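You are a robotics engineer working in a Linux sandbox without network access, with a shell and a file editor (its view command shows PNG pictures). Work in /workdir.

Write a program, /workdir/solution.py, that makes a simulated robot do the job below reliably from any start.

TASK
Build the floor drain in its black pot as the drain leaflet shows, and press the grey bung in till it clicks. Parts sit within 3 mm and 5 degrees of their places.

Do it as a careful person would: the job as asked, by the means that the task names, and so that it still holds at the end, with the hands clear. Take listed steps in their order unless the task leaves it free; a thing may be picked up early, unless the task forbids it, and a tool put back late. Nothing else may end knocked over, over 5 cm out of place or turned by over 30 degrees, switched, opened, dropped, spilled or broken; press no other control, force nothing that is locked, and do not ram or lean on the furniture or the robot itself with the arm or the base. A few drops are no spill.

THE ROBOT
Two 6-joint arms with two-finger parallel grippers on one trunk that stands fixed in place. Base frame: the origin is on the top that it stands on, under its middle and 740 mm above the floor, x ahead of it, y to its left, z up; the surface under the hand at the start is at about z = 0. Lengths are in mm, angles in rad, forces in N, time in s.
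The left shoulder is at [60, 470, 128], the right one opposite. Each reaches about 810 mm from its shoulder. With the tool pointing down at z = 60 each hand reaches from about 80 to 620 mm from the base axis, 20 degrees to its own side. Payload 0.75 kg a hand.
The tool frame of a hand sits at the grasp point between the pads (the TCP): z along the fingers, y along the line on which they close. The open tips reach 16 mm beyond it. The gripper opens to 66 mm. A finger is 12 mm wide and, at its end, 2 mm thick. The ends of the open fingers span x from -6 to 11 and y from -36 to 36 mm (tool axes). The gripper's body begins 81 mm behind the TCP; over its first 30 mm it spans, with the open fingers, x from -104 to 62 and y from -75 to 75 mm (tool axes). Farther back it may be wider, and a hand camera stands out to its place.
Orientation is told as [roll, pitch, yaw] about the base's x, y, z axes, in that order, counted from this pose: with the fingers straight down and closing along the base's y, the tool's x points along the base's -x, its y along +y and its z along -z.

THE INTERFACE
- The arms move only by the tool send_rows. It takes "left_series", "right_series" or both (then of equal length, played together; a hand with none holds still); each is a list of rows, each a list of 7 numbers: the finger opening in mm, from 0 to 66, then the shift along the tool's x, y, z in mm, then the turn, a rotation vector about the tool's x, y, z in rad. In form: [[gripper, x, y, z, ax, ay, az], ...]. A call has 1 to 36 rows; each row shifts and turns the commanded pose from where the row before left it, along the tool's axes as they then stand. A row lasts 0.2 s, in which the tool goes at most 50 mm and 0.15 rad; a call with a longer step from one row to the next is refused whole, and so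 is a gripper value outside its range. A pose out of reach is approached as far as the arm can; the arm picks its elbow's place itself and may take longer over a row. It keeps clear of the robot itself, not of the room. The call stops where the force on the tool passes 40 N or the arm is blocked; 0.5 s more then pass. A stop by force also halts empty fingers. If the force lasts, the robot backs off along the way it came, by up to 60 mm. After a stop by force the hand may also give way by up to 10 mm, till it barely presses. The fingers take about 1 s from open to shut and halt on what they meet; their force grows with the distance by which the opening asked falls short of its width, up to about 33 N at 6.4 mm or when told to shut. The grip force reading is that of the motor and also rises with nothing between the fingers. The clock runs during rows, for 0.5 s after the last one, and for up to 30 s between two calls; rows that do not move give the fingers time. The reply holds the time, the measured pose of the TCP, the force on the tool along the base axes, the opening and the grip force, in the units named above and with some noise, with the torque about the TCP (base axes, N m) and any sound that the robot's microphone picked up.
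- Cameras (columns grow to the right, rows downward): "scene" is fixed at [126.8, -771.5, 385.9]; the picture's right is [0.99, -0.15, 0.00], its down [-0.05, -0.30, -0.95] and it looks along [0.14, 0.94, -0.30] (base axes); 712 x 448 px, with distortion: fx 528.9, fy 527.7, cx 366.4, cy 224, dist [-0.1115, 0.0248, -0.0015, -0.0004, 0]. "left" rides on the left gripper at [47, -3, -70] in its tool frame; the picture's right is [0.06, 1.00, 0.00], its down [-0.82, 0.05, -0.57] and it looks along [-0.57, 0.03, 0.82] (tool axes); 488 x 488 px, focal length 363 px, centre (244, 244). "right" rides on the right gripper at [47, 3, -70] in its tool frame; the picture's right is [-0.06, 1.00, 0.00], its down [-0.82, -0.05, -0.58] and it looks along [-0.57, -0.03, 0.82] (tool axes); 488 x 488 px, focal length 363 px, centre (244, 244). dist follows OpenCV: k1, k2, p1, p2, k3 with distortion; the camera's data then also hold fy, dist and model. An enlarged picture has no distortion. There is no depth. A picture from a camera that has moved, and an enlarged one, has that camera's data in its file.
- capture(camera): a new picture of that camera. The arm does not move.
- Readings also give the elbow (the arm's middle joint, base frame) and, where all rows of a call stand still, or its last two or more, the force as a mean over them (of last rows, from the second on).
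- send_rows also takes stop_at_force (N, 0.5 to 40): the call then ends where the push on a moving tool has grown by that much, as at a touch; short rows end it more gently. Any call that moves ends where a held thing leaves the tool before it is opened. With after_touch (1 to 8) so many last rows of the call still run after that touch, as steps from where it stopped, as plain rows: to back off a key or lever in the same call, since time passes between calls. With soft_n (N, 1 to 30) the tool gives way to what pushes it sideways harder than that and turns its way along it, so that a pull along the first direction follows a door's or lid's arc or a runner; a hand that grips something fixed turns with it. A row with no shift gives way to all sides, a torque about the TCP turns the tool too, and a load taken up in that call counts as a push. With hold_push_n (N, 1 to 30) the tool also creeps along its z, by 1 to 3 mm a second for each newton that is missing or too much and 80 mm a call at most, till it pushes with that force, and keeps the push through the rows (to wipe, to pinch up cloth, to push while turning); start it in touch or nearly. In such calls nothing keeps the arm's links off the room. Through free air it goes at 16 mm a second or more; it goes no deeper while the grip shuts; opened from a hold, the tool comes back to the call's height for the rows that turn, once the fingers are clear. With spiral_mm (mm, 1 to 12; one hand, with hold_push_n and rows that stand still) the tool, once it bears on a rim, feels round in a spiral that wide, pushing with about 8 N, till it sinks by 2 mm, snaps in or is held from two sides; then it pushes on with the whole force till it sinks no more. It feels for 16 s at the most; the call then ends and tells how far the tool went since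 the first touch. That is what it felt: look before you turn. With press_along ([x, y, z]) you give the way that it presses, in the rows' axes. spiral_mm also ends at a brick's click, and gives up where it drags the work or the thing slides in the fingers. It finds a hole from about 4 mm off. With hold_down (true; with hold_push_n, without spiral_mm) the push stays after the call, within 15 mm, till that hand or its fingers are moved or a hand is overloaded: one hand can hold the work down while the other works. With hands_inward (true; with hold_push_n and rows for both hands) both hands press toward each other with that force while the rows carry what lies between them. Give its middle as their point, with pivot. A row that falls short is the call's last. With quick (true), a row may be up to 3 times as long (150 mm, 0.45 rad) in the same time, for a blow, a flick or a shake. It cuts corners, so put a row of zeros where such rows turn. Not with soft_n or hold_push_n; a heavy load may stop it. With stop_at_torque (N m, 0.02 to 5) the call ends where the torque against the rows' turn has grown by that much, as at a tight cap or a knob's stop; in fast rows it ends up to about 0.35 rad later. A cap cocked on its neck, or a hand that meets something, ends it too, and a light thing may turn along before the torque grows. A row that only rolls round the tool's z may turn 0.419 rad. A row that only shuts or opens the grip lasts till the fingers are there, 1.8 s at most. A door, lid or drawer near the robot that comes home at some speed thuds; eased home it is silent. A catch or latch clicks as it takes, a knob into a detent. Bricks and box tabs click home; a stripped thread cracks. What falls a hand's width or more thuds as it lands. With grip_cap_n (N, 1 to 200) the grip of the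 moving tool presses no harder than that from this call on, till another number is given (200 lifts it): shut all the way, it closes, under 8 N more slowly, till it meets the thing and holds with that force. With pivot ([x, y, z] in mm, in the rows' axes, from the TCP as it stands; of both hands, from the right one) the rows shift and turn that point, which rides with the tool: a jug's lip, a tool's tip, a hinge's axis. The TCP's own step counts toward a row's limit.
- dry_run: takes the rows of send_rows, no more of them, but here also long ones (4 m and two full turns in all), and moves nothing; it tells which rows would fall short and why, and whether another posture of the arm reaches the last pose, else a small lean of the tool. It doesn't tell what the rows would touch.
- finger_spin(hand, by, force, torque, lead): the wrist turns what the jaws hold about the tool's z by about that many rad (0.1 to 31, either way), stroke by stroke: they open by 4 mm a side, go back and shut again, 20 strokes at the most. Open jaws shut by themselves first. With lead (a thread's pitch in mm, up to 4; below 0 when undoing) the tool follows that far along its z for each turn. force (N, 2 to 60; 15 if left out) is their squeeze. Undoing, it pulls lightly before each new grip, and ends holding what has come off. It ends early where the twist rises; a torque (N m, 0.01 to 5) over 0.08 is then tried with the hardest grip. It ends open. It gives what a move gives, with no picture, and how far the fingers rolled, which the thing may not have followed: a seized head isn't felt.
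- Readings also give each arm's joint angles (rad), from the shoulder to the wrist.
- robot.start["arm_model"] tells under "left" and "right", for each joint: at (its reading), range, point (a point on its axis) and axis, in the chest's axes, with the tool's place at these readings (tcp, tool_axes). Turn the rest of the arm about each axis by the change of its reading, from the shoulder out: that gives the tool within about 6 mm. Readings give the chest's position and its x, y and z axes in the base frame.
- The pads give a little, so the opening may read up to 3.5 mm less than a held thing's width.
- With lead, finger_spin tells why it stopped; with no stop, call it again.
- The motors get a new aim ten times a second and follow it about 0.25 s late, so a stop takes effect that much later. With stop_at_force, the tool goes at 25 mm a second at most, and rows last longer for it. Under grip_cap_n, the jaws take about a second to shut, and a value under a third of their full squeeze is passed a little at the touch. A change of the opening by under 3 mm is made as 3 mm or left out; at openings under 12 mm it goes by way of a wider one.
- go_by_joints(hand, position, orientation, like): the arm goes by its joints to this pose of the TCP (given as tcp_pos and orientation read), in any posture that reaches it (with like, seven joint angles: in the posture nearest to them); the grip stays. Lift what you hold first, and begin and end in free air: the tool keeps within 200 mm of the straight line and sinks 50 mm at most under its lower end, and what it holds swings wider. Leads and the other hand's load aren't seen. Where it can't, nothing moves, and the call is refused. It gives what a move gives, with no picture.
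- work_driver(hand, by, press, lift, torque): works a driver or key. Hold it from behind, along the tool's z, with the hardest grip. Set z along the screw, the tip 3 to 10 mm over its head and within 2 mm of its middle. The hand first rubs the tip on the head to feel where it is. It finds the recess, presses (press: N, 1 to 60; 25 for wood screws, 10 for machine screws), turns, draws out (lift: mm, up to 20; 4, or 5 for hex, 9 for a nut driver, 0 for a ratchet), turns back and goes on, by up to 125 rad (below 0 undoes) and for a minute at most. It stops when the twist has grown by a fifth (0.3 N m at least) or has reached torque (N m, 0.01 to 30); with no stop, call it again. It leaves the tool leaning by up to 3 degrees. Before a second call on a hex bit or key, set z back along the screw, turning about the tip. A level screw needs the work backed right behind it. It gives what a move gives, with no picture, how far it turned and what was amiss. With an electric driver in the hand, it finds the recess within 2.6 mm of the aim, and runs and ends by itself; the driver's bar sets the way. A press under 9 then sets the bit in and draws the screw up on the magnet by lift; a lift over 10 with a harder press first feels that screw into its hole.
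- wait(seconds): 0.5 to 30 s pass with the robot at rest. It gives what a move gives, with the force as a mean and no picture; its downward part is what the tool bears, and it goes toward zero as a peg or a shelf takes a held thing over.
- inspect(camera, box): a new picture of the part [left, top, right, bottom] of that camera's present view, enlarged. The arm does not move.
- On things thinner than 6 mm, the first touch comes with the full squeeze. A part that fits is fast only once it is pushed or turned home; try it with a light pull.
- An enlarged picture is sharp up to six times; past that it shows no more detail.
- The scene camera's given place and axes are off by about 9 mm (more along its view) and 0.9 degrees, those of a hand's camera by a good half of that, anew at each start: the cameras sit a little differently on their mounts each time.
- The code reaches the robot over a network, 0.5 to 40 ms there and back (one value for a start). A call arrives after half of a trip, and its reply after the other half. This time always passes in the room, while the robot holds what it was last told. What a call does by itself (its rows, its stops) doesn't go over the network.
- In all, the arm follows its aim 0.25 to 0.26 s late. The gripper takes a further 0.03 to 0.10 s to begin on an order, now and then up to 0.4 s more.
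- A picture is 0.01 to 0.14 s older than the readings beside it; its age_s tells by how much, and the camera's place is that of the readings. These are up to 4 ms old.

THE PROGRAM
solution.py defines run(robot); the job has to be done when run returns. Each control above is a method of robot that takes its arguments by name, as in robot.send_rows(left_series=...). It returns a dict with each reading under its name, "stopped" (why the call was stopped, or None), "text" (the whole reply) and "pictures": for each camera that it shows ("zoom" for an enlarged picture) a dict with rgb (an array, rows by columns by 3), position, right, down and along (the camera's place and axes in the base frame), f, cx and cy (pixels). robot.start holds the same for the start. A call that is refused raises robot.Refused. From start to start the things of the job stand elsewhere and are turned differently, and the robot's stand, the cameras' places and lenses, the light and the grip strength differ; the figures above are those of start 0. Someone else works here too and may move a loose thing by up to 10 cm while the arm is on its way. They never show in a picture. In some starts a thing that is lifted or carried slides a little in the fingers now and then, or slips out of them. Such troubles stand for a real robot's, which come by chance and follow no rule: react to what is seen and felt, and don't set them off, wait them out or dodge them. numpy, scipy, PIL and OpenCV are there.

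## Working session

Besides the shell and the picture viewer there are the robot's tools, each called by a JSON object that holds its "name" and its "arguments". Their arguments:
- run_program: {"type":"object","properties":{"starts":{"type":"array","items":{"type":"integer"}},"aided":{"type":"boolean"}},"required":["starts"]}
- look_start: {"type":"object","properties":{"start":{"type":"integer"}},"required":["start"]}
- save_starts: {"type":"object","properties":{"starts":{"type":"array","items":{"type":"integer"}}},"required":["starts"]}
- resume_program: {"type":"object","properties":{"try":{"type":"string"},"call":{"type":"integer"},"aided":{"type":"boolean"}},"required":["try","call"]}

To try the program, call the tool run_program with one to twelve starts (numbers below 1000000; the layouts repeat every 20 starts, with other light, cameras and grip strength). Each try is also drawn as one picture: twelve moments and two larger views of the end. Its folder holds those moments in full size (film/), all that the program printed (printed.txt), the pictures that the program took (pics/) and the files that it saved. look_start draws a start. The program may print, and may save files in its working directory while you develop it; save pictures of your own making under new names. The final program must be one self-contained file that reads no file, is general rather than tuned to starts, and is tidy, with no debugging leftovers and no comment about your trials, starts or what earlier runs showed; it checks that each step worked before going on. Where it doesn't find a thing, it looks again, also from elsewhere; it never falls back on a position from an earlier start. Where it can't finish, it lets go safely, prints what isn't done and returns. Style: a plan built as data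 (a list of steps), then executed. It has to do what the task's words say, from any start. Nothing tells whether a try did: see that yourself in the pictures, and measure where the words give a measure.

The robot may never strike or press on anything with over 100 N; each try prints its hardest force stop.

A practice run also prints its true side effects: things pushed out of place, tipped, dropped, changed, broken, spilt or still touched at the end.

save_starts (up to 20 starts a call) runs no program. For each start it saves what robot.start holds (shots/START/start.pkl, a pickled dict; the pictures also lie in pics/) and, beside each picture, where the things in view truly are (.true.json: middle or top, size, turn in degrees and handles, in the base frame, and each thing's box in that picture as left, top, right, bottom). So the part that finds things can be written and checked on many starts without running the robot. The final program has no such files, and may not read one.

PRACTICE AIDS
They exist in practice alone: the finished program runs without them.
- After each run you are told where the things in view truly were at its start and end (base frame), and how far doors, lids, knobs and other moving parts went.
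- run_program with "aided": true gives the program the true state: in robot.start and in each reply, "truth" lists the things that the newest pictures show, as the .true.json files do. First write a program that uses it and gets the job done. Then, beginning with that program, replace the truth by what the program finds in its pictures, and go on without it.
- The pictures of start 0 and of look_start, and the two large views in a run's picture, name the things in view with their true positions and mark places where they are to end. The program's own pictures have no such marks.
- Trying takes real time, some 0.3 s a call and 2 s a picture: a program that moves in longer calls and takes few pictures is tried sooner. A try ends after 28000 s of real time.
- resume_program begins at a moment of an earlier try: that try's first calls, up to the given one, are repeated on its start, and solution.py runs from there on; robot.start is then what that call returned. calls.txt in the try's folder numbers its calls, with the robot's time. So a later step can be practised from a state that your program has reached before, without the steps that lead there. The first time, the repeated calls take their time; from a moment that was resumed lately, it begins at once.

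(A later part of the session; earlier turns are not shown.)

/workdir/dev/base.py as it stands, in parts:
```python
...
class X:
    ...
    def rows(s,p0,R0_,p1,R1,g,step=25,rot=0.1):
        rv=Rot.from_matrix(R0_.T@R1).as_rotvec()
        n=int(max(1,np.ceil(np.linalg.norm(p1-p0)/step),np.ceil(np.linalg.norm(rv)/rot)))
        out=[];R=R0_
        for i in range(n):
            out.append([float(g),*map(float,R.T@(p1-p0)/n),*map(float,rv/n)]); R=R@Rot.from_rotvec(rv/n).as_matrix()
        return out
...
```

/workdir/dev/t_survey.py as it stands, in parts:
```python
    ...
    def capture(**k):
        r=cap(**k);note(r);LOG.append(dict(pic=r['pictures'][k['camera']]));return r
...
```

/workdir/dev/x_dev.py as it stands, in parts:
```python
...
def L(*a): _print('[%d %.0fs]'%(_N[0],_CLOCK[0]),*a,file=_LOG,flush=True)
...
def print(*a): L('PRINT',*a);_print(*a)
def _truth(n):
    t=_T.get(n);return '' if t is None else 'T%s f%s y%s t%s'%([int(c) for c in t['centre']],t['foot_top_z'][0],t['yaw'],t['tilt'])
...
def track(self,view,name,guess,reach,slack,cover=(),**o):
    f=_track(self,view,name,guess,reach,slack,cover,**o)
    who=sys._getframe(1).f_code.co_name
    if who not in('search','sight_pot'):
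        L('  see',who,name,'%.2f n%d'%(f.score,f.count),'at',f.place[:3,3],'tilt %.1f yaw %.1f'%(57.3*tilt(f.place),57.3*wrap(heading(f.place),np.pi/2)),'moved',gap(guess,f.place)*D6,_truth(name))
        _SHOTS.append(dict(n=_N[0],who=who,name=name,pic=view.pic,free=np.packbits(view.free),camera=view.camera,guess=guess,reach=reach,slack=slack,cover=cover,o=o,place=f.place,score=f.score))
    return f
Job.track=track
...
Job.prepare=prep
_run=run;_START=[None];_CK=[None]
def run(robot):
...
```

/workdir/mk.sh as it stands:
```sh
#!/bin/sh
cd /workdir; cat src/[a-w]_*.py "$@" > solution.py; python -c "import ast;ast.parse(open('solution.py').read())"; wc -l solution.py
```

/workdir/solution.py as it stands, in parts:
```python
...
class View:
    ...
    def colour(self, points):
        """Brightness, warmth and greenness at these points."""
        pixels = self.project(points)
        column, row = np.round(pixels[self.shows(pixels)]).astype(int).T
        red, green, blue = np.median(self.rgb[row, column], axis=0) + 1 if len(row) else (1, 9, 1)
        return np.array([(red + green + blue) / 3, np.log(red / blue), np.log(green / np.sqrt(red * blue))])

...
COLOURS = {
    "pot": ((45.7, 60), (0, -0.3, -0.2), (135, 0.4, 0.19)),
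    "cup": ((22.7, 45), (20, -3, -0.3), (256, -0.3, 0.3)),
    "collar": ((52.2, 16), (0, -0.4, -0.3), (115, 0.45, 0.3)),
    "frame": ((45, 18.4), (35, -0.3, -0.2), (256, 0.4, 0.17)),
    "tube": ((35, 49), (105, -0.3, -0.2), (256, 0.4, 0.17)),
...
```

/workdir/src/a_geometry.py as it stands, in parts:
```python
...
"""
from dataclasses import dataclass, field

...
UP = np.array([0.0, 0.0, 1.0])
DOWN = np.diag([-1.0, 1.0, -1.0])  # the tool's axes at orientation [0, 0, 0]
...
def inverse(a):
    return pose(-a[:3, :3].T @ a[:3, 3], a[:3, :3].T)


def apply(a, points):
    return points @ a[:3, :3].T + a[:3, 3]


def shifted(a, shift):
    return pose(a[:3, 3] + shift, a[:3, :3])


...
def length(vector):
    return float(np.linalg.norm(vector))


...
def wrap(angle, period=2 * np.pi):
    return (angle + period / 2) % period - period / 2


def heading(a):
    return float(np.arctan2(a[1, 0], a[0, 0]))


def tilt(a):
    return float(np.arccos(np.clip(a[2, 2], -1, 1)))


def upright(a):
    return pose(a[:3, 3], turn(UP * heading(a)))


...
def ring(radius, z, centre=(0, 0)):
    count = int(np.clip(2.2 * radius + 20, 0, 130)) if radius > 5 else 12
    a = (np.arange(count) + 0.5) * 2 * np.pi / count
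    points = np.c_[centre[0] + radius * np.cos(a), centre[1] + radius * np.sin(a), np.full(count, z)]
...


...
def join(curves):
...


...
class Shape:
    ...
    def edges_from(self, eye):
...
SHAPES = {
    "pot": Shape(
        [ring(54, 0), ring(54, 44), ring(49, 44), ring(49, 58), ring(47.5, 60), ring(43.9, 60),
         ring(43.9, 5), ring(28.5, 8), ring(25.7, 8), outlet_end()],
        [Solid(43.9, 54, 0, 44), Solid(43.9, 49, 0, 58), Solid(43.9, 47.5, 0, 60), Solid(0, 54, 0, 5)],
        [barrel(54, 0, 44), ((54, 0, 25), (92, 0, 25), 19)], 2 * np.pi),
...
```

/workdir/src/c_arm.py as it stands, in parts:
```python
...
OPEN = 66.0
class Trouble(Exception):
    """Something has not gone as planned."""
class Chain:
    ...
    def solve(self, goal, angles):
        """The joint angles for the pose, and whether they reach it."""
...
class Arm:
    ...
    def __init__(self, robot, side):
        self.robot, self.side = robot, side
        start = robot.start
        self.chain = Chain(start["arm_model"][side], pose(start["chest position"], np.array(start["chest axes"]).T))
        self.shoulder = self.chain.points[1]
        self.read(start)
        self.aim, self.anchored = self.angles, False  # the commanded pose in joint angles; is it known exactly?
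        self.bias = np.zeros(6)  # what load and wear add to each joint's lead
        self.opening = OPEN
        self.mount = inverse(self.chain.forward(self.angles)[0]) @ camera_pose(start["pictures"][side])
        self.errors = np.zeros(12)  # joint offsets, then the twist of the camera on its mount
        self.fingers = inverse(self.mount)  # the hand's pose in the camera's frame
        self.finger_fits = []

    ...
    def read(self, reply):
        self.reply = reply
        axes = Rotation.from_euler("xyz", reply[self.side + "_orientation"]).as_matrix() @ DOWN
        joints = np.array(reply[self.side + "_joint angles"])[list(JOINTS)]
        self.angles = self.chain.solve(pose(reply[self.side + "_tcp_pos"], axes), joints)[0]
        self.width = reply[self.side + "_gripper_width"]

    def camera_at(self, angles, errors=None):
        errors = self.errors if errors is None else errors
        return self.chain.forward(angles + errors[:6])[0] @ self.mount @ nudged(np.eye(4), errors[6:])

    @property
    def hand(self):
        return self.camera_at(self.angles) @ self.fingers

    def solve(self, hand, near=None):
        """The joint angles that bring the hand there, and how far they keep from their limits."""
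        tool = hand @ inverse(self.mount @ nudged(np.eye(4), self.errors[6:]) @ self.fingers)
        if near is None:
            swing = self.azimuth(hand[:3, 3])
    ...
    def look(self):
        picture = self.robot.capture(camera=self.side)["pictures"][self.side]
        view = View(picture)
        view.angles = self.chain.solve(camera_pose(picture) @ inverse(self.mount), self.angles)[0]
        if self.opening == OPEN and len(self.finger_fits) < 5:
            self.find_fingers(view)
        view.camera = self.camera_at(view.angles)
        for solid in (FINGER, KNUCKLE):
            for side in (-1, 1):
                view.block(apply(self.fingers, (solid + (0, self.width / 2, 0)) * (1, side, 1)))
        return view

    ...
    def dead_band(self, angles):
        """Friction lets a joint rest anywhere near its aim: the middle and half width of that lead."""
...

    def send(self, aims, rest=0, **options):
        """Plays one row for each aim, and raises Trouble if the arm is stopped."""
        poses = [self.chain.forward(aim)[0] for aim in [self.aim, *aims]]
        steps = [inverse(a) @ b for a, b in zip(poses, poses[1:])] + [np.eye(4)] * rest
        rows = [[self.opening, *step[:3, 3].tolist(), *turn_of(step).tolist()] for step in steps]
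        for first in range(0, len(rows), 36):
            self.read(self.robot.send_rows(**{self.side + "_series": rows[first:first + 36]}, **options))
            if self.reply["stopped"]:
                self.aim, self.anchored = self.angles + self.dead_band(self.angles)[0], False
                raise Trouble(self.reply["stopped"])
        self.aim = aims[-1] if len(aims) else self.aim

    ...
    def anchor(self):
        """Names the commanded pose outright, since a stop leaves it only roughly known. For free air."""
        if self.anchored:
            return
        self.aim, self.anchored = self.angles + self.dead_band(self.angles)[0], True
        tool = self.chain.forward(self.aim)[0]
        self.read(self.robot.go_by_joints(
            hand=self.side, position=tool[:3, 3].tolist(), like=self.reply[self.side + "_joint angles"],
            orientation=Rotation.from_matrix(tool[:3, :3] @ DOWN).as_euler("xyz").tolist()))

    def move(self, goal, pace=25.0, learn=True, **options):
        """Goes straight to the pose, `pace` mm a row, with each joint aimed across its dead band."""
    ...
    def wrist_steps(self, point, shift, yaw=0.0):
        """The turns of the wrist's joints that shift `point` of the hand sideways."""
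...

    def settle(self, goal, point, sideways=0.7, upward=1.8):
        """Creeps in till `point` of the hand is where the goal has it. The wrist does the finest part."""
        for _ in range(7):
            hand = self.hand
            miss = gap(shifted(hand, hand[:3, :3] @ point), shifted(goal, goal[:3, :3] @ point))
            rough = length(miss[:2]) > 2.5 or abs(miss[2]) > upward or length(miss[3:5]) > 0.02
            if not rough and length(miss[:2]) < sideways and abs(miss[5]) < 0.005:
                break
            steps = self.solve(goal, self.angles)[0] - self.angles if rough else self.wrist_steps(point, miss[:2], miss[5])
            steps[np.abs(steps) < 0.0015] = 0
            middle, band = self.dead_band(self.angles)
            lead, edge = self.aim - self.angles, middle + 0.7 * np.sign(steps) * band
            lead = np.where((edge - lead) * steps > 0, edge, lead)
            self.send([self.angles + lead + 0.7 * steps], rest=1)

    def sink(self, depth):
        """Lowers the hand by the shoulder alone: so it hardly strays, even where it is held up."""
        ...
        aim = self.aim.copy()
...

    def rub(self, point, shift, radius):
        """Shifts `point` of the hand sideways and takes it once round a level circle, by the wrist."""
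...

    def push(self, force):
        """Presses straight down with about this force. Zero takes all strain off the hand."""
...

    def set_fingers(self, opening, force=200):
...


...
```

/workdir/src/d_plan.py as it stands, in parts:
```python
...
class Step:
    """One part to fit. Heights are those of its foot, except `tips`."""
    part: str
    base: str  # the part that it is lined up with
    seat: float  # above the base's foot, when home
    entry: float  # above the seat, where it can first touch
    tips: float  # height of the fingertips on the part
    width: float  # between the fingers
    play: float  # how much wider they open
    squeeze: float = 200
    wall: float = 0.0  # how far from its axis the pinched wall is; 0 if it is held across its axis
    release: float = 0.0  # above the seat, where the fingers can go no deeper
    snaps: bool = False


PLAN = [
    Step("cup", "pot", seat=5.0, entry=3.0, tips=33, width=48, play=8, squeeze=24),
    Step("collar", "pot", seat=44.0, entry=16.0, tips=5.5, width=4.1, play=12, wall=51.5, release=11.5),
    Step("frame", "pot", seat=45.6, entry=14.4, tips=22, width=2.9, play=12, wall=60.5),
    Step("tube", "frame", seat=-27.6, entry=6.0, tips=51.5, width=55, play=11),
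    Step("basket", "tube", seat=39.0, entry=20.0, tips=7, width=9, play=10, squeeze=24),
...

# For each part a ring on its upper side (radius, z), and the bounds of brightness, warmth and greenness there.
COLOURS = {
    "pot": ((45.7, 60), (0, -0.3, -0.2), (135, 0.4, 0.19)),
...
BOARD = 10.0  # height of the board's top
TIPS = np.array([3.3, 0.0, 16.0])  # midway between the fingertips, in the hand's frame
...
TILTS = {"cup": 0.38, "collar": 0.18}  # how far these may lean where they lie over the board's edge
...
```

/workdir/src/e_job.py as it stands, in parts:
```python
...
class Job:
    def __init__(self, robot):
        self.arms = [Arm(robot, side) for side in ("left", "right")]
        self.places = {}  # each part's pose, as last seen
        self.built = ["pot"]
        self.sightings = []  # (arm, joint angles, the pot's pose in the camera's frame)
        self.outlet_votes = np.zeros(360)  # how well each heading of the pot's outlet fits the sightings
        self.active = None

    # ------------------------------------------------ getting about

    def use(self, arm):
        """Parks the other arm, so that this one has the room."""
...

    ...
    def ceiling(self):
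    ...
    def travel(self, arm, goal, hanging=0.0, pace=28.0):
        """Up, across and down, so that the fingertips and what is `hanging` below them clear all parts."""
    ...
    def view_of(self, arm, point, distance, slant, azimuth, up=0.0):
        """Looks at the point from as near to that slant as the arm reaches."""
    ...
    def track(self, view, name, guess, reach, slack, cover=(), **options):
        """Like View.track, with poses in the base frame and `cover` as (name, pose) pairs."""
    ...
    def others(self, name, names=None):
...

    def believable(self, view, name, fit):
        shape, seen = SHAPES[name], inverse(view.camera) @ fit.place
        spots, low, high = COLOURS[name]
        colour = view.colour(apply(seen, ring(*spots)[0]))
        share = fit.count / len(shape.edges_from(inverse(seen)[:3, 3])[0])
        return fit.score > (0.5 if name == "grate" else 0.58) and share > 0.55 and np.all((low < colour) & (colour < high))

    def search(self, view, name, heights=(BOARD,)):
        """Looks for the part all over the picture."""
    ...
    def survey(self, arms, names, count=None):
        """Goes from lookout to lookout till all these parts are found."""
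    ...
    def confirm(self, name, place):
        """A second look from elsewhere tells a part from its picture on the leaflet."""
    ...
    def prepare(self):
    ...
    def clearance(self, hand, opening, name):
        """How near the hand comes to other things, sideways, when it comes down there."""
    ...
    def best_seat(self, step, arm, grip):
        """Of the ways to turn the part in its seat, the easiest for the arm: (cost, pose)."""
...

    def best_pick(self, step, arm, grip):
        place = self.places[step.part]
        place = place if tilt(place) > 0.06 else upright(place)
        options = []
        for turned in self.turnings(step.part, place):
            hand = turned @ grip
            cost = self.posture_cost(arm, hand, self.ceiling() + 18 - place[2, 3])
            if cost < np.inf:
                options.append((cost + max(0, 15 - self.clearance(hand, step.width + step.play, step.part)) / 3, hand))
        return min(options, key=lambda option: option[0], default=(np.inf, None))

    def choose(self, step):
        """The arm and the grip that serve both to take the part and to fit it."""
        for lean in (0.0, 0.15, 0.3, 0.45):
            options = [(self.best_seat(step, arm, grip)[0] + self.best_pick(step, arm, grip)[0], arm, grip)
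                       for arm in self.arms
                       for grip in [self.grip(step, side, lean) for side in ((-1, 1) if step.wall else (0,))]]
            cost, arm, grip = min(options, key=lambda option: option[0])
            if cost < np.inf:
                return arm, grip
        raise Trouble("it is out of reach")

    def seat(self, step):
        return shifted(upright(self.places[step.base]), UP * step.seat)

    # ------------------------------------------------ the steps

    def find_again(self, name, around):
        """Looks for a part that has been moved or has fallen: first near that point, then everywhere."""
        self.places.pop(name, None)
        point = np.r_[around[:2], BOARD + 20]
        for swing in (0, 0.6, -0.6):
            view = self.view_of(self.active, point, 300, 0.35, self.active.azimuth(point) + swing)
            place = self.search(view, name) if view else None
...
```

```bash
cd /workdir && cp -r src /tmp/src_015 && python - <<'E'
p='src/e_job.py';s=open(p).read()
a=s.index("    # ------------------------------------------------ the steps")
s=s[:a]+'''    # ------------------------------------------------ taking a part

    def find_again(self, step, around):
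        """Looks for a part that has been moved or has fallen: near that point, in its seat, then everywhere."""
        point = np.r_[around[:2], BOARD + 20]
        for swing in (0, 0.6, -0.6):
            view = self.view_of(self.active, point, 300, 0.35, self.active.azimuth(point) + swing)
            place = self.search(view, step.part) if view else None
            if place is not None:
                self.confirm(step.part, place)
            if step.part in self.places:
                return
        view, fit = self.look_at_seat(step, shifted(self.seat(step), UP * step.entry / 2), 16, 0.25)
        if self.believable(view, step.part, fit, share=0.2):
            self.places[step.part] = fit.place
            return
        self.survey(self.arms, [step.part])
        if step.part not in self.places:
            raise Trouble("it is nowhere to be seen")

    def pick(self, step, arm, grip):
        name, shape = step.part, SHAPES[step.part]
        place = self.places[name]
        azimuth = heading(self.best_pick(step, arm, grip, place)[1][:3, :3] @ DOWN)
        view = self.view_of(arm, apply(place, UP * shape.height / 2), 210, 0.4, azimuth, 0.2)
        if not view:
            raise Trouble("the camera can't get to it")
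        fit = self.track(view, name, place, 16, (10, 0.1), self.others(name), tilted=TILTS.get(name, 0) / 2)
        hand = self.best_pick(step, arm, grip, fit.place)[1]
        if hand is None or not self.believable(view, name, fit, share=0.2):
            del self.places[name]
            raise Trouble("it is no longer where it was seen")
        self.places[name] = place = fit.place
        above = place[:3, 2] * (shape.height - step.tips + 6)
        self.travel(arm, shifted(hand, above + 16 * place[:3, 2]))
        del self.places[name]
        fit = self.track(arm.look(), name, place, 5, (1.5, 0.02), self.others(name))
        if fit.score < 0.4:
            raise Trouble("it is no longer where it was seen")
        hand = shifted(hand, apply(fit.place, UP * step.tips) - apply(place, UP * step.tips))
        arm.set_fingers(step.width + step.play)
        arm.settle(shifted(hand, above), TIPS, 1.0, 2.5)
        arm.move(hand, 4, stop_at_force=14)
        arm.settle(hand, TIPS, 1.4, 1.2)
        arm.set_fingers(0, step.squeeze)
        self.check_grip(step, arm)
        self.taken_from = hand @ inverse(grip)
        self.held = inverse(arm.hand) @ self.taken_from
        arm.move(shifted(arm.hand, UP * 45), 8)

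    def check_grip(self, step, arm):
        if not step.fills(arm.width):
            raise Trouble("it is not in the fingers")

    def look_in_hand(self, step, arm):
        """Follows the part as it slides in the fingers. One that is held by its wall is mostly out of sight."""
        self.check_grip(step, arm)
        view = arm.look()
        hand = view.camera @ arm.fingers
        fit = self.track(view, step.part, hand @ self.held, 6, (2.5, 0.01) if step.wall else (3, 0.06))
        if fit.score < 0.5:
            rival = self.track(view, step.part, hand @ self.held, 12, (6, 0.15), tilted=0.25)
            fit = rival if rival.score > max(fit.score + 0.2, 0.55) else fit
        if fit.score > 0.33:
            self.held = inverse(hand) @ fit.place
        return view

    # ------------------------------------------------ fitting it

    def place(self, step, arm):
        self.look_in_hand(step, arm)
        seat = self.best_seat(step, arm, inverse(self.held))[1]
        self.travel(arm, shifted(seat, UP * (step.entry + 14)) @ inverse(self.held), step.tips, 18)
        view, before = self.look_in_hand(step, arm), self.seat(step)
        self.look_again(view, step.base, [(step.part, view.camera @ arm.fingers @ self.held)])
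        seat = self.seat(step) @ inverse(before) @ seat
        hover = shifted(seat, UP * (step.entry + 3)) @ inverse(self.held)
        arm.move(hover, 4)
        arm.settle(hover, self.held[:3, 3])
        arm.sounds.clear()
        self.insert(step, arm, seat)
        if step.snaps:
            self.press(arm)
        arm.push(0)
        self.release(step, arm, seat)

    def look_again(self, view, name, cover=()):
        """Follows the small shifts of a part that has been fitted, if enough of it is in sight."""
        old, top = self.places[name], UP * SHAPES[name].height
        fit = self.track(view, name, old, 4, (1.5, 0.01), self.others(name, self.built) + list(cover))
        shift = apply(fit.place, top) - apply(old, top)
        if fit.score > 0.5 and fit.count > 150 and abs(shift[2]) < 2:
            self.places[name] = upright(fit.place if name == "frame" else old)
            self.places[name][:3, 3] = old[:3, 3] + shift

    def proud(self, step, place, seat):
        """How far the highest point of the part's foot stands above the seat."""
        return place[2, 3] - seat[2, 3] + SHAPES[step.part].radius * np.sin(tilt(place))

    def insert(self, step, arm, seat):
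        """Rests the part lightly on its opening and rubs it round in growing circles till it drops in."""
        arm.sink((arm.hand @ self.held)[2, 3] - seat[2, 3] - step.entry + 5)
        for radius in (1.5, 2.0, 2.5, 3.0, 4.0, None):
            self.look_in_hand(step, arm)
            place = arm.hand @ self.held
            if self.proud(step, place, seat) < max(step.entry - 1.5, 2.2) or arm.sounds:
                break
            if radius is None:
                raise Trouble("it does not go in")
            arm.rub(self.held[:3, 3], 0.7 * (seat - place)[:2, 3], radius)
        rest = place[2, 3] - seat[2, 3] - step.release
        if rest > 2 and not step.snaps:
            arm.move(shifted(upright(place), -UP * (rest + 1)) @ inverse(self.held), 3, learn=False)

    def press(self, arm):
        """Presses harder and harder, till it clicks."""
        for force in range(14, 56, 5):
            if "snap" in arm.sounds or arm.reply[arm.side + "_wrist_force"][2] > 33:
                break
            arm.push(force)
        self.clicked = "snap" in arm.sounds

    def release(self, step, arm, place=None):
        """Opens the fingers a little, and all the way once they are above everything."""
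        self.held = None
        arm.set_fingers(step.width + step.play)
        if place is not None:
            self.places[step.part] = place
        arm.move(shifted(arm.hand, UP * max(10, self.ceiling() + 20 - apply(arm.hand, TIPS)[2])), 8, learn=False)
        arm.set_fingers(OPEN)

    def look_at_seat(self, step, guess, reach, tilted=0.0):
        middle = apply(guess, UP * SHAPES[step.part].height / 2)
        for arm in [self.active] + self.arms:
            view = self.view_of(arm, middle, 180, 0.45, arm.azimuth(middle), 0.15)
            if view:
                return view, self.track(view, step.part, guess, reach, (6, 0.06 + tilted / 2),
                                        self.others(step.part, self.built), tilted=tilted)
        raise Trouble("the camera can't get to its seat")

    def check(self, step):
        """Looks at the part in its seat, and raises Trouble unless it is home."""
        view, fit = self.look_at_seat(step, self.places.pop(step.part), 8)
        if fit.score < 0.5:
            raise Trouble("it is not to be seen in its seat")
        self.places[step.part] = fit.place
        if step.part in ("tube", "basket"):
            self.look_again(view, "frame", [(step.part, fit.place)])
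        if not self.is_home(step):
            raise Trouble("it is not home")

    def is_home(self, step):
        shape, place, seat = SHAPES[step.part], self.places[step.part], self.seat(step)
        miss = (place - seat)[:3, 3]
        level = 2 * shape.radius * np.sin(tilt(place)) < np.clip(0.55 * step.entry, 1.8, 3)
        square = not shape.period or abs(wrap(heading(place) - heading(seat), shape.period)) < 0.05
        low = self.clicked if step.snaps else abs(miss[2]) < 2.6
        return level and square and low and length(miss[:2]) < 3.5

    def let_go(self, step):
        """After a mishap: sets down what is still held where it was taken from, and gets the hand clear."""
        arm, place = self.active, None
        if arm.opening == OPEN:
            return
        arm.send([], rest=4)
        if self.held is not None and step.fills(arm.width):
            place, hand = self.taken_from, self.taken_from @ inverse(self.held)
            self.travel(arm, shifted(hand, 12 * UP), step.tips, 18)
            arm.settle(shifted(hand, 6 * UP), TIPS, 1.0, 2.5)
            arm.move(hand, 3, learn=False)
        self.release(step, arm, place)

    def fit(self, step):
        """Brings the part home, starting anew from wherever a mishap leaves it."""
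        around = self.places.get(step.part, self.places["pot"])[:3, 3]
        for _ in range(ATTEMPTS):
            try:
                self.let_go(step)
                if step.part not in self.places:
                    self.find_again(step, around)
                around = self.places[step.part][:3, 3]
                if not self.is_home(step):
                    arm, grip = self.choose(step)
                    self.pick(step, arm, grip)
                    self.place(step, arm)
                    around = self.places[step.part][:3, 3]
                self.check(step)
                self.built.append(step.part)
                return
            except Trouble as trouble:
                print(f"The {step.part}: {trouble}.")
                if self.held is not None:
                    around = (self.active.hand @ self.held)[:3, 3]
        self.let_go(step)
        raise Trouble(f"the {step.part} could not be fitted")


def run(robot):
    job = Job(robot)
    try:
        job.prepare()
        for step in PLAN:
            job.fit(step)
    except Trouble as trouble:
        print(f"Giving up: {trouble}.")
    try:
        job.use(None)
    except Trouble as trouble:
        print(f"The arm could not be parked: {trouble}.")
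    missing = [step.part for step in PLAN if step.part not in job.built]
    print("Not fitted: " + ", ".join(missing) if missing else "The drain is built and its bung has clicked in.")
'''
s=s.replace('''        self.active = None

''','''        self.active = None  # the arm at work
        self.held = None  # the pose of the part in its hand
        self.taken_from = None
        self.clicked = False

''',1)
s=s.replace("def believable(self, view, name, fit):","def believable(self, view, name, fit, share=0.55):\n        \"\"\"Do the edges and the colour agree, and is this share of the part in sight?\"\"\"")
s=s.replace('''        share = fit.count / len(shape.edges_from(inverse(seen)[:3, 3])[0])
        return fit.score > (0.5 if name == "grate" else 0.58) and share > 0.55 and np.all((low < colour) & (colour < high))
''','''        enough = fit.count > share * len(shape.edges_from(inverse(seen)[:3, 3])[0])
        return fit.score > 0.55 and enough and np.all((low < colour) & (colour < high))
''')
s=s.replace('''    def best_pick(self, step, arm, grip):
        place = self.places[step.part]
''','''    def best_pick(self, step, arm, grip, place):
        """Of the sides from which to take the part, the easiest and freest: (cost, the hand's pose)."""
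''')
s=s.replace('''                options.append((cost + max(0, 15 - self.clearance(hand, step.width + step.play, step.part)) / 3, hand))
''','''                room = self.clearance(hand, step.width + step.play, step.part)
                options.append((cost + max(0, 15 - room) / 3, hand))
''')
s=s.replace('''        for lean in (0.0, 0.15, 0.3, 0.45):
            options = [(self.best_seat(step, arm, grip)[0] + self.best_pick(step, arm, grip)[0], arm, grip)
                       for arm in self.arms
                       for grip in [self.grip(step, side, lean) for side in ((-1, 1) if step.wall else (0,))]]
''','''        place = self.places[step.part]
        for lean in (0.0, 0.15, 0.3, 0.45):
            grips = [self.grip(step, side, lean) for side in ((-1, 1) if step.wall else (0,))]
            options = [(self.best_seat(step, arm, grip)[0] + self.best_pick(step, arm, grip, place)[0], arm, grip)
                       for arm in self.arms for grip in grips]
''')
open(p,'w').write(s)
p='src/d_plan.py';s=open(p).read()
s=s.replace('''    snaps: bool = False

''','''    snaps: bool = False

    def fills(self, opening):
        return max(self.width - 4.5, 1.0) < opening < self.width + 3

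''')
s=s.replace('''
# For each part a ring''','''ATTEMPTS = 7

# For each part a ring''')
open(p,'w').write(s)
p='src/c_arm.py';s=open(p).read()
s=s.replace('''        self.read(start)
''','''        self.sounds = []
        self.read(start)
''')
s=s.replace('''        self.width = reply[self.side + "_gripper_width"]
''','''        self.width = reply[self.side + "_gripper_width"]
        if reply.get("heard"):
            self.sounds.append(reply["heard"])

    def call(self, control, **arguments):
        """Runs a control that moves the arm, and raises Trouble if it is refused or stopped."""
        try:
            self.read(control(**arguments))
        except self.robot.Refused as refusal:
            raise Trouble(f"a move was refused ({refusal})") from None
        if self.reply["stopped"]:
            self.aim, self.anchored = self.angles + self.dead_band(self.angles)[0], False
            raise Trouble(self.reply["stopped"])
''')
s=s.replace('''        """Plays one row for each aim, and raises Trouble if the arm is stopped."""
''','''        """Plays one row for each aim, then `rest` rows that stand still."""
''')
s=s.replace('''            self.read(self.robot.send_rows(**{self.side + "_series": rows[first:first + 36]}, **options))
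            if self.reply["stopped"]:
                self.aim, self.anchored = self.angles + self.dead_band(self.angles)[0], False
                raise Trouble(self.reply["stopped"])
''','''            self.call(self.robot.send_rows, **{self.side + "_series": rows[first:first + 36]}, **options)
''')
s=s.replace('''        self.read(self.robot.go_by_joints(
            hand=self.side, position=tool[:3, 3].tolist(), like=self.reply[self.side + "_joint angles"],
            orientation=Rotation.from_matrix(tool[:3, :3] @ DOWN).as_euler("xyz").tolist()))
''','''        self.call(self.robot.go_by_joints, hand=self.side, position=tool[:3, 3].tolist(),
                  orientation=Rotation.from_matrix(tool[:3, :3] @ DOWN).as_euler("xyz").tolist(),
                  like=self.reply[self.side + "_joint angles"])
''')
s=s.replace('''            steps = self.solve(goal, self.angles)[0] - self.angles if rough else self.wrist_steps(point, miss[:2], miss[5])
''','''            if rough:
                steps = self.solve(goal, self.angles)[0] - self.angles
            else:
                steps = self.wrist_steps(point, miss[:2], miss[5])
''')
open(p,'w').write(s)
E
grep -h "heard" runs/015_start*/dev.txt | cut -c1-200 | sort | uniq -c | sort -rn | head -30; grep -h "text" runs/015_start*/dev.txt | sed -E 's/^\[[0-9]+ [0-9]+s\] +//' | cut -c1-120 | sort | uniq -c | sort -rn | head; grep -h " push " runs/015_start0/dev.txt | cut -c1-170 | tail -8
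```

```text
      1 [309 530s]   text heard: snap {'heard': 'snap'}
      1 [303 548s]   text heard: snap {'heard': 'snap'}
      1 [289 505s]   text heard: snap {'heard': 'snap'}
      1 [285 516s]   text heard: snap {'heard': 'snap'}
      1 [275 482s]   text heard: snap {'heard': 'snap'}
      1 [269 489s]   text heard: snap {'heard': 'snap'}
      6 text heard: snap {'heard': 'snap'}
      1 text stopped in row 9 (right hand): the held thing left the tool; the commanded pose is now the measured one 
      1 text stopped in row 8 (right hand): the held thing left the tool; the commanded pose is now the measured one 
      1 text stopped in row 10 (right hand): the held thing left the tool; the commanded pose is now the measured one 
[220 409s]   push 0 w 7.6 moved [ 0.  -0.1  0.2  0.3 -0.2 -0. ] F [4.1, 10.0, 3.9]
[271 495s]   push 0 w 47.6 moved [ 0.2 -0.1  1.5 -0.1 -0.1  0. ] F [2.6, 4.3, -2.2]
[299 542s]   push 14 w 14.5 moved [-0.  -0.5 -1.9 -0.1  0.  -0. ] F [-2.0, -3.8, 3.6]
[300 544s]   push 20 w 14.5 moved [-0.2  0.1 -0.8 -0.   0.  -0. ] F [4.9, 9.0, 16.8]
[301 545s]   push 26 w 14.5 moved [-0.  -0.1 -0.5  0.   0.  -0. ] F [2.2, 3.7, 17.9]
[302 547s]   push 31 w 14.5 moved [-0.  -0.3 -2.4 -0.2  0.1 -0. ] F [0.7, 2.0, 17.2]
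[303 548s]   push 35 w 14.5 moved [ 0.2  0.3 -2.8 -0.2  0.1 -0. ] F [0.7, 2.1, 23.7]
[304 550s]   push 0 w 14.5 moved [-0.6 -0.6  1.4 -0.1  0.2  0. ] F [-5.1, -8.6, -5.4]
```

```bash
cd /workdir && python - <<'E'
p='src/e_job.py';s=open(p).read()
s=s.replace(" or arm.sounds:\n",":\n")
s=s.replace("        arm.sounds.clear()\n","        arm.sounds = \"\"\n")
s=s.replace('''        for force in range(14, 56, 5):
            if "snap" in arm.sounds or arm.reply[arm.side + "_wrist_force"][2] > 33:
                break
            arm.push(force)
''','''        with suppress(Trouble):
            for force in range(14, 56, 5):
                if "snap" in arm.sounds or arm.reply[arm.side + "_wrist_force"][2] > 33:
                    break
                arm.push(force)
''')
s=s.replace('''        view, fit = self.look_at_seat(step, self.places.pop(step.part), 8)
        if fit.score < 0.5:
''','''        view, fit = self.look_at_seat(step, self.places[step.part], 8)
        if fit.score < 0.5:
            del self.places[step.part]
''')
s=s.replace("low = self.clicked if step.snaps else abs(miss[2]) < 2.6","low = -3.5 < miss[2] < 2.4 or step.snaps and self.clicked")
open(p,'w').write(s)
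p='src/c_arm.py';s=open(p).read()
s=s.replace('''        self.sounds = []
''','''        self.sounds = ""
''').replace('''        if reply.get("heard"):
            self.sounds.append(reply["heard"])
''','''        self.sounds += str(reply.get("heard", ""))
''')
s=s.replace('''        picture = self.robot.capture(camera=self.side)["pictures"][self.side]
''','''        reply = self.robot.capture(camera=self.side)
        self.sounds += str(reply.get("heard", ""))
        picture = reply["pictures"][self.side]
''')
open(p,'w').write(s)
p='src/a_geometry.py';s=open(p).read()
s=s.replace("from dataclasses import","from contextlib import suppress\nfrom dataclasses import")
open(p,'w').write(s)
p='dev/x_dev.py';s=open(p).read()
s=s.replace("place=f.place,score=f.score))\n","place=f.place,score=f.score,truth=_T.get(name)))\n    elif who=='sight_pot': L('  pot %.2f'%f.score)\n    elif f.score>0.45: L('  cand',name,'%.2f n%d'%(f.score,f.count),f.place[:3,3],self.believable(view,name,f),view.colour(apply(inverse(view.camera)@f.place,ring(*COLOURS[name][0])[0]))*[1,10,10],_truth(name))\n")
s=s.replace("_run=run;","_ih=Job.is_home\ndef ih(self,step):\n    r=_ih(self,step);m=(self.places[step.part]-self.seat(step))[:3,3]\n    if length(m[:2])<30: L('  HOME',step.part,r,m,'tilt %.1f yaw %.1f'%(57.3*tilt(self.places[step.part]),57.3*wrap(heading(self.places[step.part])-heading(self.seat(step)),np.pi/2)))\n    return r\nJob.is_home=ih\n_run=run;")
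open(p,'w').write(s)
E
./mk.sh dev/x_dev.py; python -m pyflakes solution.py 2>&1 | head
```

```text
1308 solution.py
python3.13: No module named pyflakes
```

{"name": "run_program", "arguments": {"starts": [3,4,5,6,9,11,12,13], "aided": true}}

```text
start 3: the program ran to its end; ended at 500 s after 282 calls; force stops 0; side effects: none; picture: runs/016_start3/film.png
truly, at the start (base frame, mm): trap cup middle [99.0, 118.0, 33.0], turned 16.0 degrees; rubber collar middle [90.0, 258.0, 18.0], turned -70.0 degrees; square frame middle [320.0, 200.0, 28.0], turned -90.0 degrees; dip tube middle [155.0, -135.0, 40.0], turned -90.0 degrees; hair basket middle [145.0, -260.0, 19.0], turned -90.0 degrees; steel grate middle [280.0, -161.0, 26.0], turned -3.0 degrees; hose bung middle [304.0, -280.0, 25.0], turned 104.0 degrees; drain leaflet middle [510.0, 0.0, 133.0], turned -90.0 degrees; drain pot middle [229.0, 0.0, 40.0], turned -90.0 degrees; drain board middle [240.0, 0.0, 13.0], turned -90.0 degrees; microfibre cloth middle [309.0, -483.0, 20.0], its own corners [[282.0, -383.0, 3.0], [289.0, -523.0, 2.0], [277.0, -576.0, 27.0], [400.0, -371.0, 2.0]], 31% lying open
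truly, at the end (base frame, mm): trap cup middle [210.0, 0.0, 38.0], turned 37.0 degrees; square frame middle [210.0, 1.0, 74.0], turned -90.0 degrees; dip tube middle [210.0, 1.0, 57.0], turned -100.0 degrees; hair basket middle [211.0, 0.0, 76.0], turned -80.0 degrees; steel grate middle [210.0, 2.0, 96.0], turned 0.0 degrees; hose bung middle [210.0, 2.0, 109.0], turned 133.0 degrees; microfibre cloth middle [309.0, -483.0, 20.0], its own corners [[282.0, -383.0, 3.0], [289.0, -523.0, 2.0], [277.0, -576.0, 27.0], [400.0, -371.0, 2.0]], 31% lying open; drain pot middle [229.0, 0.0, 40.0], turned -90.0 degrees; drain board middle [240.0, 0.0, 13.0], turned -90.0 degrees
The drain is built and its bung has clicked in.

start 4: the program ran to its end; ended at 502 s after 281 calls; force stops 0; side effects: none; picture: runs/016_start4/film.png
truly, at the start (base frame, mm): trap cup middle [193.0, 151.0, 33.0], turned 26.0 degrees; rubber collar middle [222.0, 314.0, 18.0], turned -95.0 degrees; square frame middle [420.0, 250.0, 28.0], turned -90.0 degrees; dip tube middle [255.0, -85.0, 40.0], turned -90.0 degrees; hair basket middle [245.0, -210.0, 19.0], turned -90.0 degrees; steel grate middle [415.0, -95.0, 26.0], turned -90.0 degrees; hose bung middle [334.0, -235.0, 25.0], turned 87.0 degrees; drain pot middle [329.0, 50.0, 40.0], turned -90.0 degrees; drain board middle [340.0, 50.0, 13.0], turned -90.0 degrees; microfibre cloth middle [409.0, -433.0, 20.0], its own corners [[382.0, -333.0, 3.0], [389.0, -473.0, 2.0], [377.0, -526.0, 27.0], [500.0, -321.0, 2.0]], 31% lying open; drain leaflet middle [618.0, -13.0, 133.0], turned -91.0 degrees
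truly, at the end (base frame, mm): trap cup middle [310.0, 51.0, 38.0], turned 26.0 degrees; square frame middle [310.0, 49.0, 74.0], turned -179.0 degrees; dip tube middle [311.0, 49.0, 57.0], turned -80.0 degrees; steel grate middle [310.0, 49.0, 96.0], turned -89.0 degrees; hose bung middle [310.0, 49.0, 109.0], turned 122.0 degrees; microfibre cloth middle [409.0, -433.0, 20.0], its own corners [[382.0, -333.0, 3.0], [389.0, -473.0, 2.0], [377.0, -526.0, 27.0], [500.0, -321.0, 2.0]], 31% lying open; drain pot middle [329.0, 50.0, 40.0], turned -90.0 degrees; drain board middle [340.0, 50.0, 13.0], turned -90.0 degrees
The drain is built and its bung has clicked in.

start 5: the program ran to its end; ended at 508 s after 289 calls; force stops 0; side effects: none; picture: runs/016_start5/film.png
truly, at the start (base frame, mm): trap cup middle [137.0, 118.0, 33.0], turned -177.0 degrees; rubber collar middle [159.0, 257.0, 18.0], turned -158.0 degrees; square frame middle [370.0, 250.0, 28.0], turned -90.0 degrees; dip tube middle [205.0, -85.0, 40.0], turned -90.0 degrees; hair basket middle [195.0, -210.0, 19.0], turned -90.0 degrees; steel grate middle [365.0, -95.0, 26.0], turned -90.0 degrees; hose bung middle [368.0, -227.0, 25.0], turned 46.0 degrees; drain pot middle [279.0, 50.0, 40.0], turned -90.0 degrees; drain board middle [290.0, 50.0, 13.0], turned -90.0 degrees; drain leaflet middle [565.0, 44.0, 133.0], turned -89.0 degrees; microfibre cloth middle [359.0, -433.0, 20.0], its own corners [[332.0, -333.0, 3.0], [339.0, -473.0, 2.0], [327.0, -526.0, 27.0], [450.0, -321.0, 2.0]], 31% lying open
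truly, at the end (base frame, mm): trap cup middle [260.0, 50.0, 38.0], turned -158.0 degrees; square frame middle [260.0, 51.0, 74.0], turned 180.0 degrees; dip tube middle [260.0, 52.0, 57.0], turned -101.0 degrees; hair basket middle [260.0, 52.0, 76.0], turned -80.0 degrees; steel grate middle [260.0, 51.0, 96.0], turned -90.0 degrees; hose bung middle [260.0, 51.0, 109.0], turned 57.0 degrees; microfibre cloth middle [359.0, -433.0, 20.0], its own corners [[332.0, -333.0, 3.0], [339.0, -473.0, 2.0], [327.0, -526.0, 27.0], [450.0, -321.0, 2.0]], 31% lying open; drain pot middle [279.0, 50.0, 40.0], turned -90.0 degrees; drain board middle [290.0, 50.0, 13.0], turned -90.0 degrees
The drain is built and its bung has clicked in.

start 6: the program ran to its end; ended at 520 s after 302 calls; force stops 0; side effects: none; picture: runs/016_start6/film.png
truly, at the start (base frame, mm): trap cup middle [223.0, 229.0, 33.0], turned -124.0 degrees; rubber collar middle [232.0, 355.0, 18.0], turned 9.0 degrees; square frame middle [370.0, 250.0, 28.0], turned -90.0 degrees; dip tube middle [205.0, -85.0, 40.0], turned -90.0 degrees; hair basket middle [195.0, -210.0, 19.0], turned -90.0 degrees; steel grate middle [365.0, -95.0, 26.0], turned -90.0 degrees; hose bung middle [309.0, -238.0, 25.0], turned 175.0 degrees; drain pot middle [279.0, 50.0, 40.0], turned -90.0 degrees; drain board middle [290.0, 50.0, 13.0], turned -90.0 degrees; drain leaflet middle [560.0, 50.0, 133.0], turned -90.0 degrees; microfibre cloth middle [359.0, -433.0, 20.0], its own corners [[332.0, -333.0, 3.0], [339.0, -473.0, 2.0], [327.0, -526.0, 27.0], [450.0, -321.0, 2.0]], 31% lying open
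truly, at the end (base frame, mm): trap cup middle [260.0, 50.0, 38.0], turned -124.0 degrees; square frame middle [260.0, 48.0, 74.0], turned -179.0 degrees; dip tube middle [260.0, 48.0, 57.0], turned -79.0 degrees; hair basket middle [260.0, 48.0, 76.0], turned -81.0 degrees; steel grate middle [259.0, 48.0, 96.0], turned -89.0 degrees; hose bung middle [259.0, 48.0, 109.0], turned -114.0 degrees; microfibre cloth middle [359.0, -433.0, 20.0], its own corners [[332.0, -333.0, 3.0], [339.0, -473.0, 2.0], [327.0, -526.0, 27.0], [450.0, -321.0, 2.0]], 31% lying open; drain pot middle [279.0, 50.0, 40.0], turned -90.0 degrees; drain board middle [290.0, 50.0, 13.0], turned -90.0 degrees
The basket: it is not in the fingers.
The drain is built and its bung has clicked in.

start 9: the program ran to its end; ended at 499 s after 279 calls; force stops 0; side effects: none; picture: runs/016_start9/film.png
truly, at the start (base frame, mm): trap cup middle [201.0, 207.0, 33.0], turned -64.0 degrees; rubber collar middle [169.0, 321.0, 18.0], turned 73.0 degrees; square frame middle [320.0, 200.0, 28.0], turned -90.0 degrees; dip tube middle [155.0, -135.0, 40.0], turned -90.0 degrees; hair basket middle [145.0, -260.0, 19.0], turned -90.0 degrees; steel grate middle [315.0, -145.0, 26.0], turned -90.0 degrees; hose bung middle [364.0, -289.0, 25.0], turned 40.0 degrees; drain leaflet middle [510.0, 0.0, 133.0], turned -90.0 degrees; drain pot middle [229.0, 0.0, 40.0], turned -90.0 degrees; drain board middle [240.0, 0.0, 13.0], turned -90.0 degrees; microfibre cloth middle [309.0, -483.0, 20.0], its own corners [[282.0, -383.0, 3.0], [289.0, -523.0, 2.0], [277.0, -576.0, 27.0], [400.0, -371.0, 2.0]], 31% lying open
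truly, at the end (base frame, mm): trap cup middle [210.0, -1.0, 38.0], turned -82.0 degrees; square frame middle [211.0, -1.0, 74.0], turned -88.0 degrees; dip tube middle [211.0, -1.0, 57.0], turned -77.0 degrees; hair basket middle [211.0, -2.0, 76.0], turned -77.0 degrees; steel grate middle [211.0, -1.0, 96.0], turned -88.0 degrees; hose bung middle [211.0, -1.0, 110.0], turned 91.0 degrees; microfibre cloth middle [309.0, -483.0, 20.0], its own corners [[282.0, -383.0, 3.0], [289.0, -523.0, 2.0], [277.0, -576.0, 27.0], [400.0, -371.0, 2.0]], 31% lying open; drain pot middle [229.0, 0.0, 40.0], turned -90.0 degrees
The drain is built and its bung has clicked in.

start 11: the program ran to its end; ended at 553 s after 305 calls; force stops 0; side effects: none; picture: runs/016_start11/film.png
truly, at the start (base frame, mm): trap cup middle [164.0, -36.0, 28.0], turned -171.0 degrees; rubber collar middle [209.0, 192.0, 18.0], turned 160.0 degrees; square frame middle [420.0, 200.0, 28.0], turned -90.0 degrees; dip tube middle [255.0, -135.0, 40.0], turned -90.0 degrees; hair basket middle [245.0, -260.0, 19.0], turned -90.0 degrees; steel grate middle [415.0, -145.0, 26.0], turned -90.0 degrees; hose bung middle [439.0, -271.0, 25.0], turned 121.0 degrees; drain pot middle [329.0, 0.0, 40.0], turned -90.0 degrees; drain board middle [340.0, 0.0, 13.0], turned -90.0 degrees; drain leaflet middle [610.0, 0.0, 133.0], turned -90.0 degrees; microfibre cloth middle [409.0, -483.0, 20.0], its own corners [[382.0, -383.0, 3.0], [389.0, -523.0, 2.0], [377.0, -576.0, 27.0], [500.0, -371.0, 2.0]], 31% lying open
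truly, at the end (base frame, mm): trap cup middle [310.0, -1.0, 38.0], turned 78.0 degrees; square frame middle [309.0, -1.0, 74.0], turned -90.0 degrees; dip tube middle [309.0, -1.0, 57.0], turned -80.0 degrees; hair basket middle [308.0, -2.0, 76.0], turned -80.0 degrees; steel grate middle [309.0, -1.0, 96.0], turned -90.0 degrees; hose bung middle [309.0, -1.0, 109.0], turned 150.0 degrees; microfibre cloth middle [409.0, -483.0, 20.0], its own corners [[382.0, -383.0, 3.0], [389.0, -523.0, 2.0], [377.0, -576.0, 27.0], [500.0, -371.0, 2.0]], 31% lying open; drain pot middle [329.0, 0.0, 40.0], turned -90.0 degrees
The frame: stopped in row 7 (left hand): the held thing left the tool; the commanded pose is now the measured one.
The drain is built and its bung has clicked in.

start 12: the program ran to its end; ended at 581 s after 336 calls; force stops 0; side effects: none; picture: runs/016_start12/film.png
truly, at the start (base frame, mm): trap cup middle [156.0, 114.0, 33.0], turned 85.0 degrees; rubber collar middle [164.0, 250.0, 18.0], turned 66.0 degrees; square frame middle [358.0, 209.0, 28.0], turned -85.0 degrees; dip tube middle [205.0, -85.0, 40.0], turned -90.0 degrees; hair basket middle [195.0, -210.0, 19.0], turned -90.0 degrees; steel grate middle [356.0, -133.0, 26.0], turned -23.0 degrees; hose bung middle [235.0, -300.0, 15.0], turned -16.0 degrees; drain pot middle [279.0, 50.0, 40.0], turned -90.0 degrees; drain board middle [290.0, 50.0, 13.0], turned -90.0 degrees; drain leaflet middle [560.0, 50.0, 133.0], turned -90.0 degrees; microfibre cloth middle [359.0, -433.0, 20.0], its own corners [[332.0, -333.0, 3.0], [339.0, -473.0, 2.0], [327.0, -526.0, 27.0], [450.0, -321.0, 2.0]], 31% lying open
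truly, at the end (base frame, mm): square frame middle [259.0, 49.0, 74.0], turned -89.0 degrees; dip tube middle [259.0, 49.0, 57.0], turned -80.0 degrees; hair basket middle [260.0, 48.0, 76.0], turned -81.0 degrees; steel grate middle [259.0, 49.0, 96.0], turned 1.0 degrees; hose bung middle [259.0, 49.0, 109.0], turned 35.0 degrees; microfibre cloth middle [359.0, -433.0, 20.0], its own corners [[332.0, -333.0, 3.0], [339.0, -473.0, 2.0], [327.0, -526.0, 27.0], [450.0, -321.0, 2.0]], 31% lying open; drain pot middle [279.0, 50.0, 40.0], turned -90.0 degrees; drain board middle [290.0, 50.0, 13.0], turned -90.0 degrees
The basket: it is not in the fingers.
The grate: it is not home.
The drain is built and its bung has clicked in.

start 13: the program ran to its end; ended at 464 s after 271 calls; force stops 0; side effects: none; picture: runs/016_start13/film.png
truly, at the start (base frame, mm): trap cup middle [124.0, 171.0, 33.0], turned 109.0 degrees; rubber collar middle [166.0, 315.0, 18.0], turned 115.0 degrees; square frame middle [320.0, 200.0, 28.0], turned -90.0 degrees; dip tube middle [155.0, -135.0, 40.0], turned -90.0 degrees; hair basket middle [145.0, -260.0, 19.0], turned -90.0 degrees; steel grate middle [315.0, -145.0, 26.0], turned -90.0 degrees; hose bung middle [232.0, -277.0, 25.0], turned -132.0 degrees; drain leaflet middle [510.0, -18.0, 133.0], turned -90.0 degrees; drain pot middle [229.0, 0.0, 40.0], turned -90.0 degrees; drain board middle [240.0, 0.0, 13.0], turned -90.0 degrees; microfibre cloth middle [309.0, -483.0, 20.0], its own corners [[282.0, -383.0, 3.0], [289.0, -523.0, 2.0], [277.0, -576.0, 27.0], [400.0, -371.0, 2.0]], 31% lying open
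truly, at the end (base frame, mm): trap cup middle [210.0, 1.0, 38.0], turned 111.0 degrees; square frame middle [211.0, 1.0, 74.0], turned -90.0 degrees; dip tube middle [211.0, 2.0, 57.0], turned -100.0 degrees; hair basket middle [212.0, 2.0, 76.0], turned -100.0 degrees; steel grate middle [211.0, 2.0, 96.0], turned -90.0 degrees; hose bung middle [211.0, 2.0, 109.0], turned -122.0 degrees; microfibre cloth middle [309.0, -483.0, 20.0], its own corners [[282.0, -383.0, 3.0], [289.0, -523.0, 2.0], [277.0, -576.0, 27.0], [400.0, -371.0, 2.0]], 31% lying open; drain pot middle [229.0, 0.0, 40.0], turned -90.0 degrees
The cup: it is no longer where it was seen.
The drain is built and its bung has clicked in.
```

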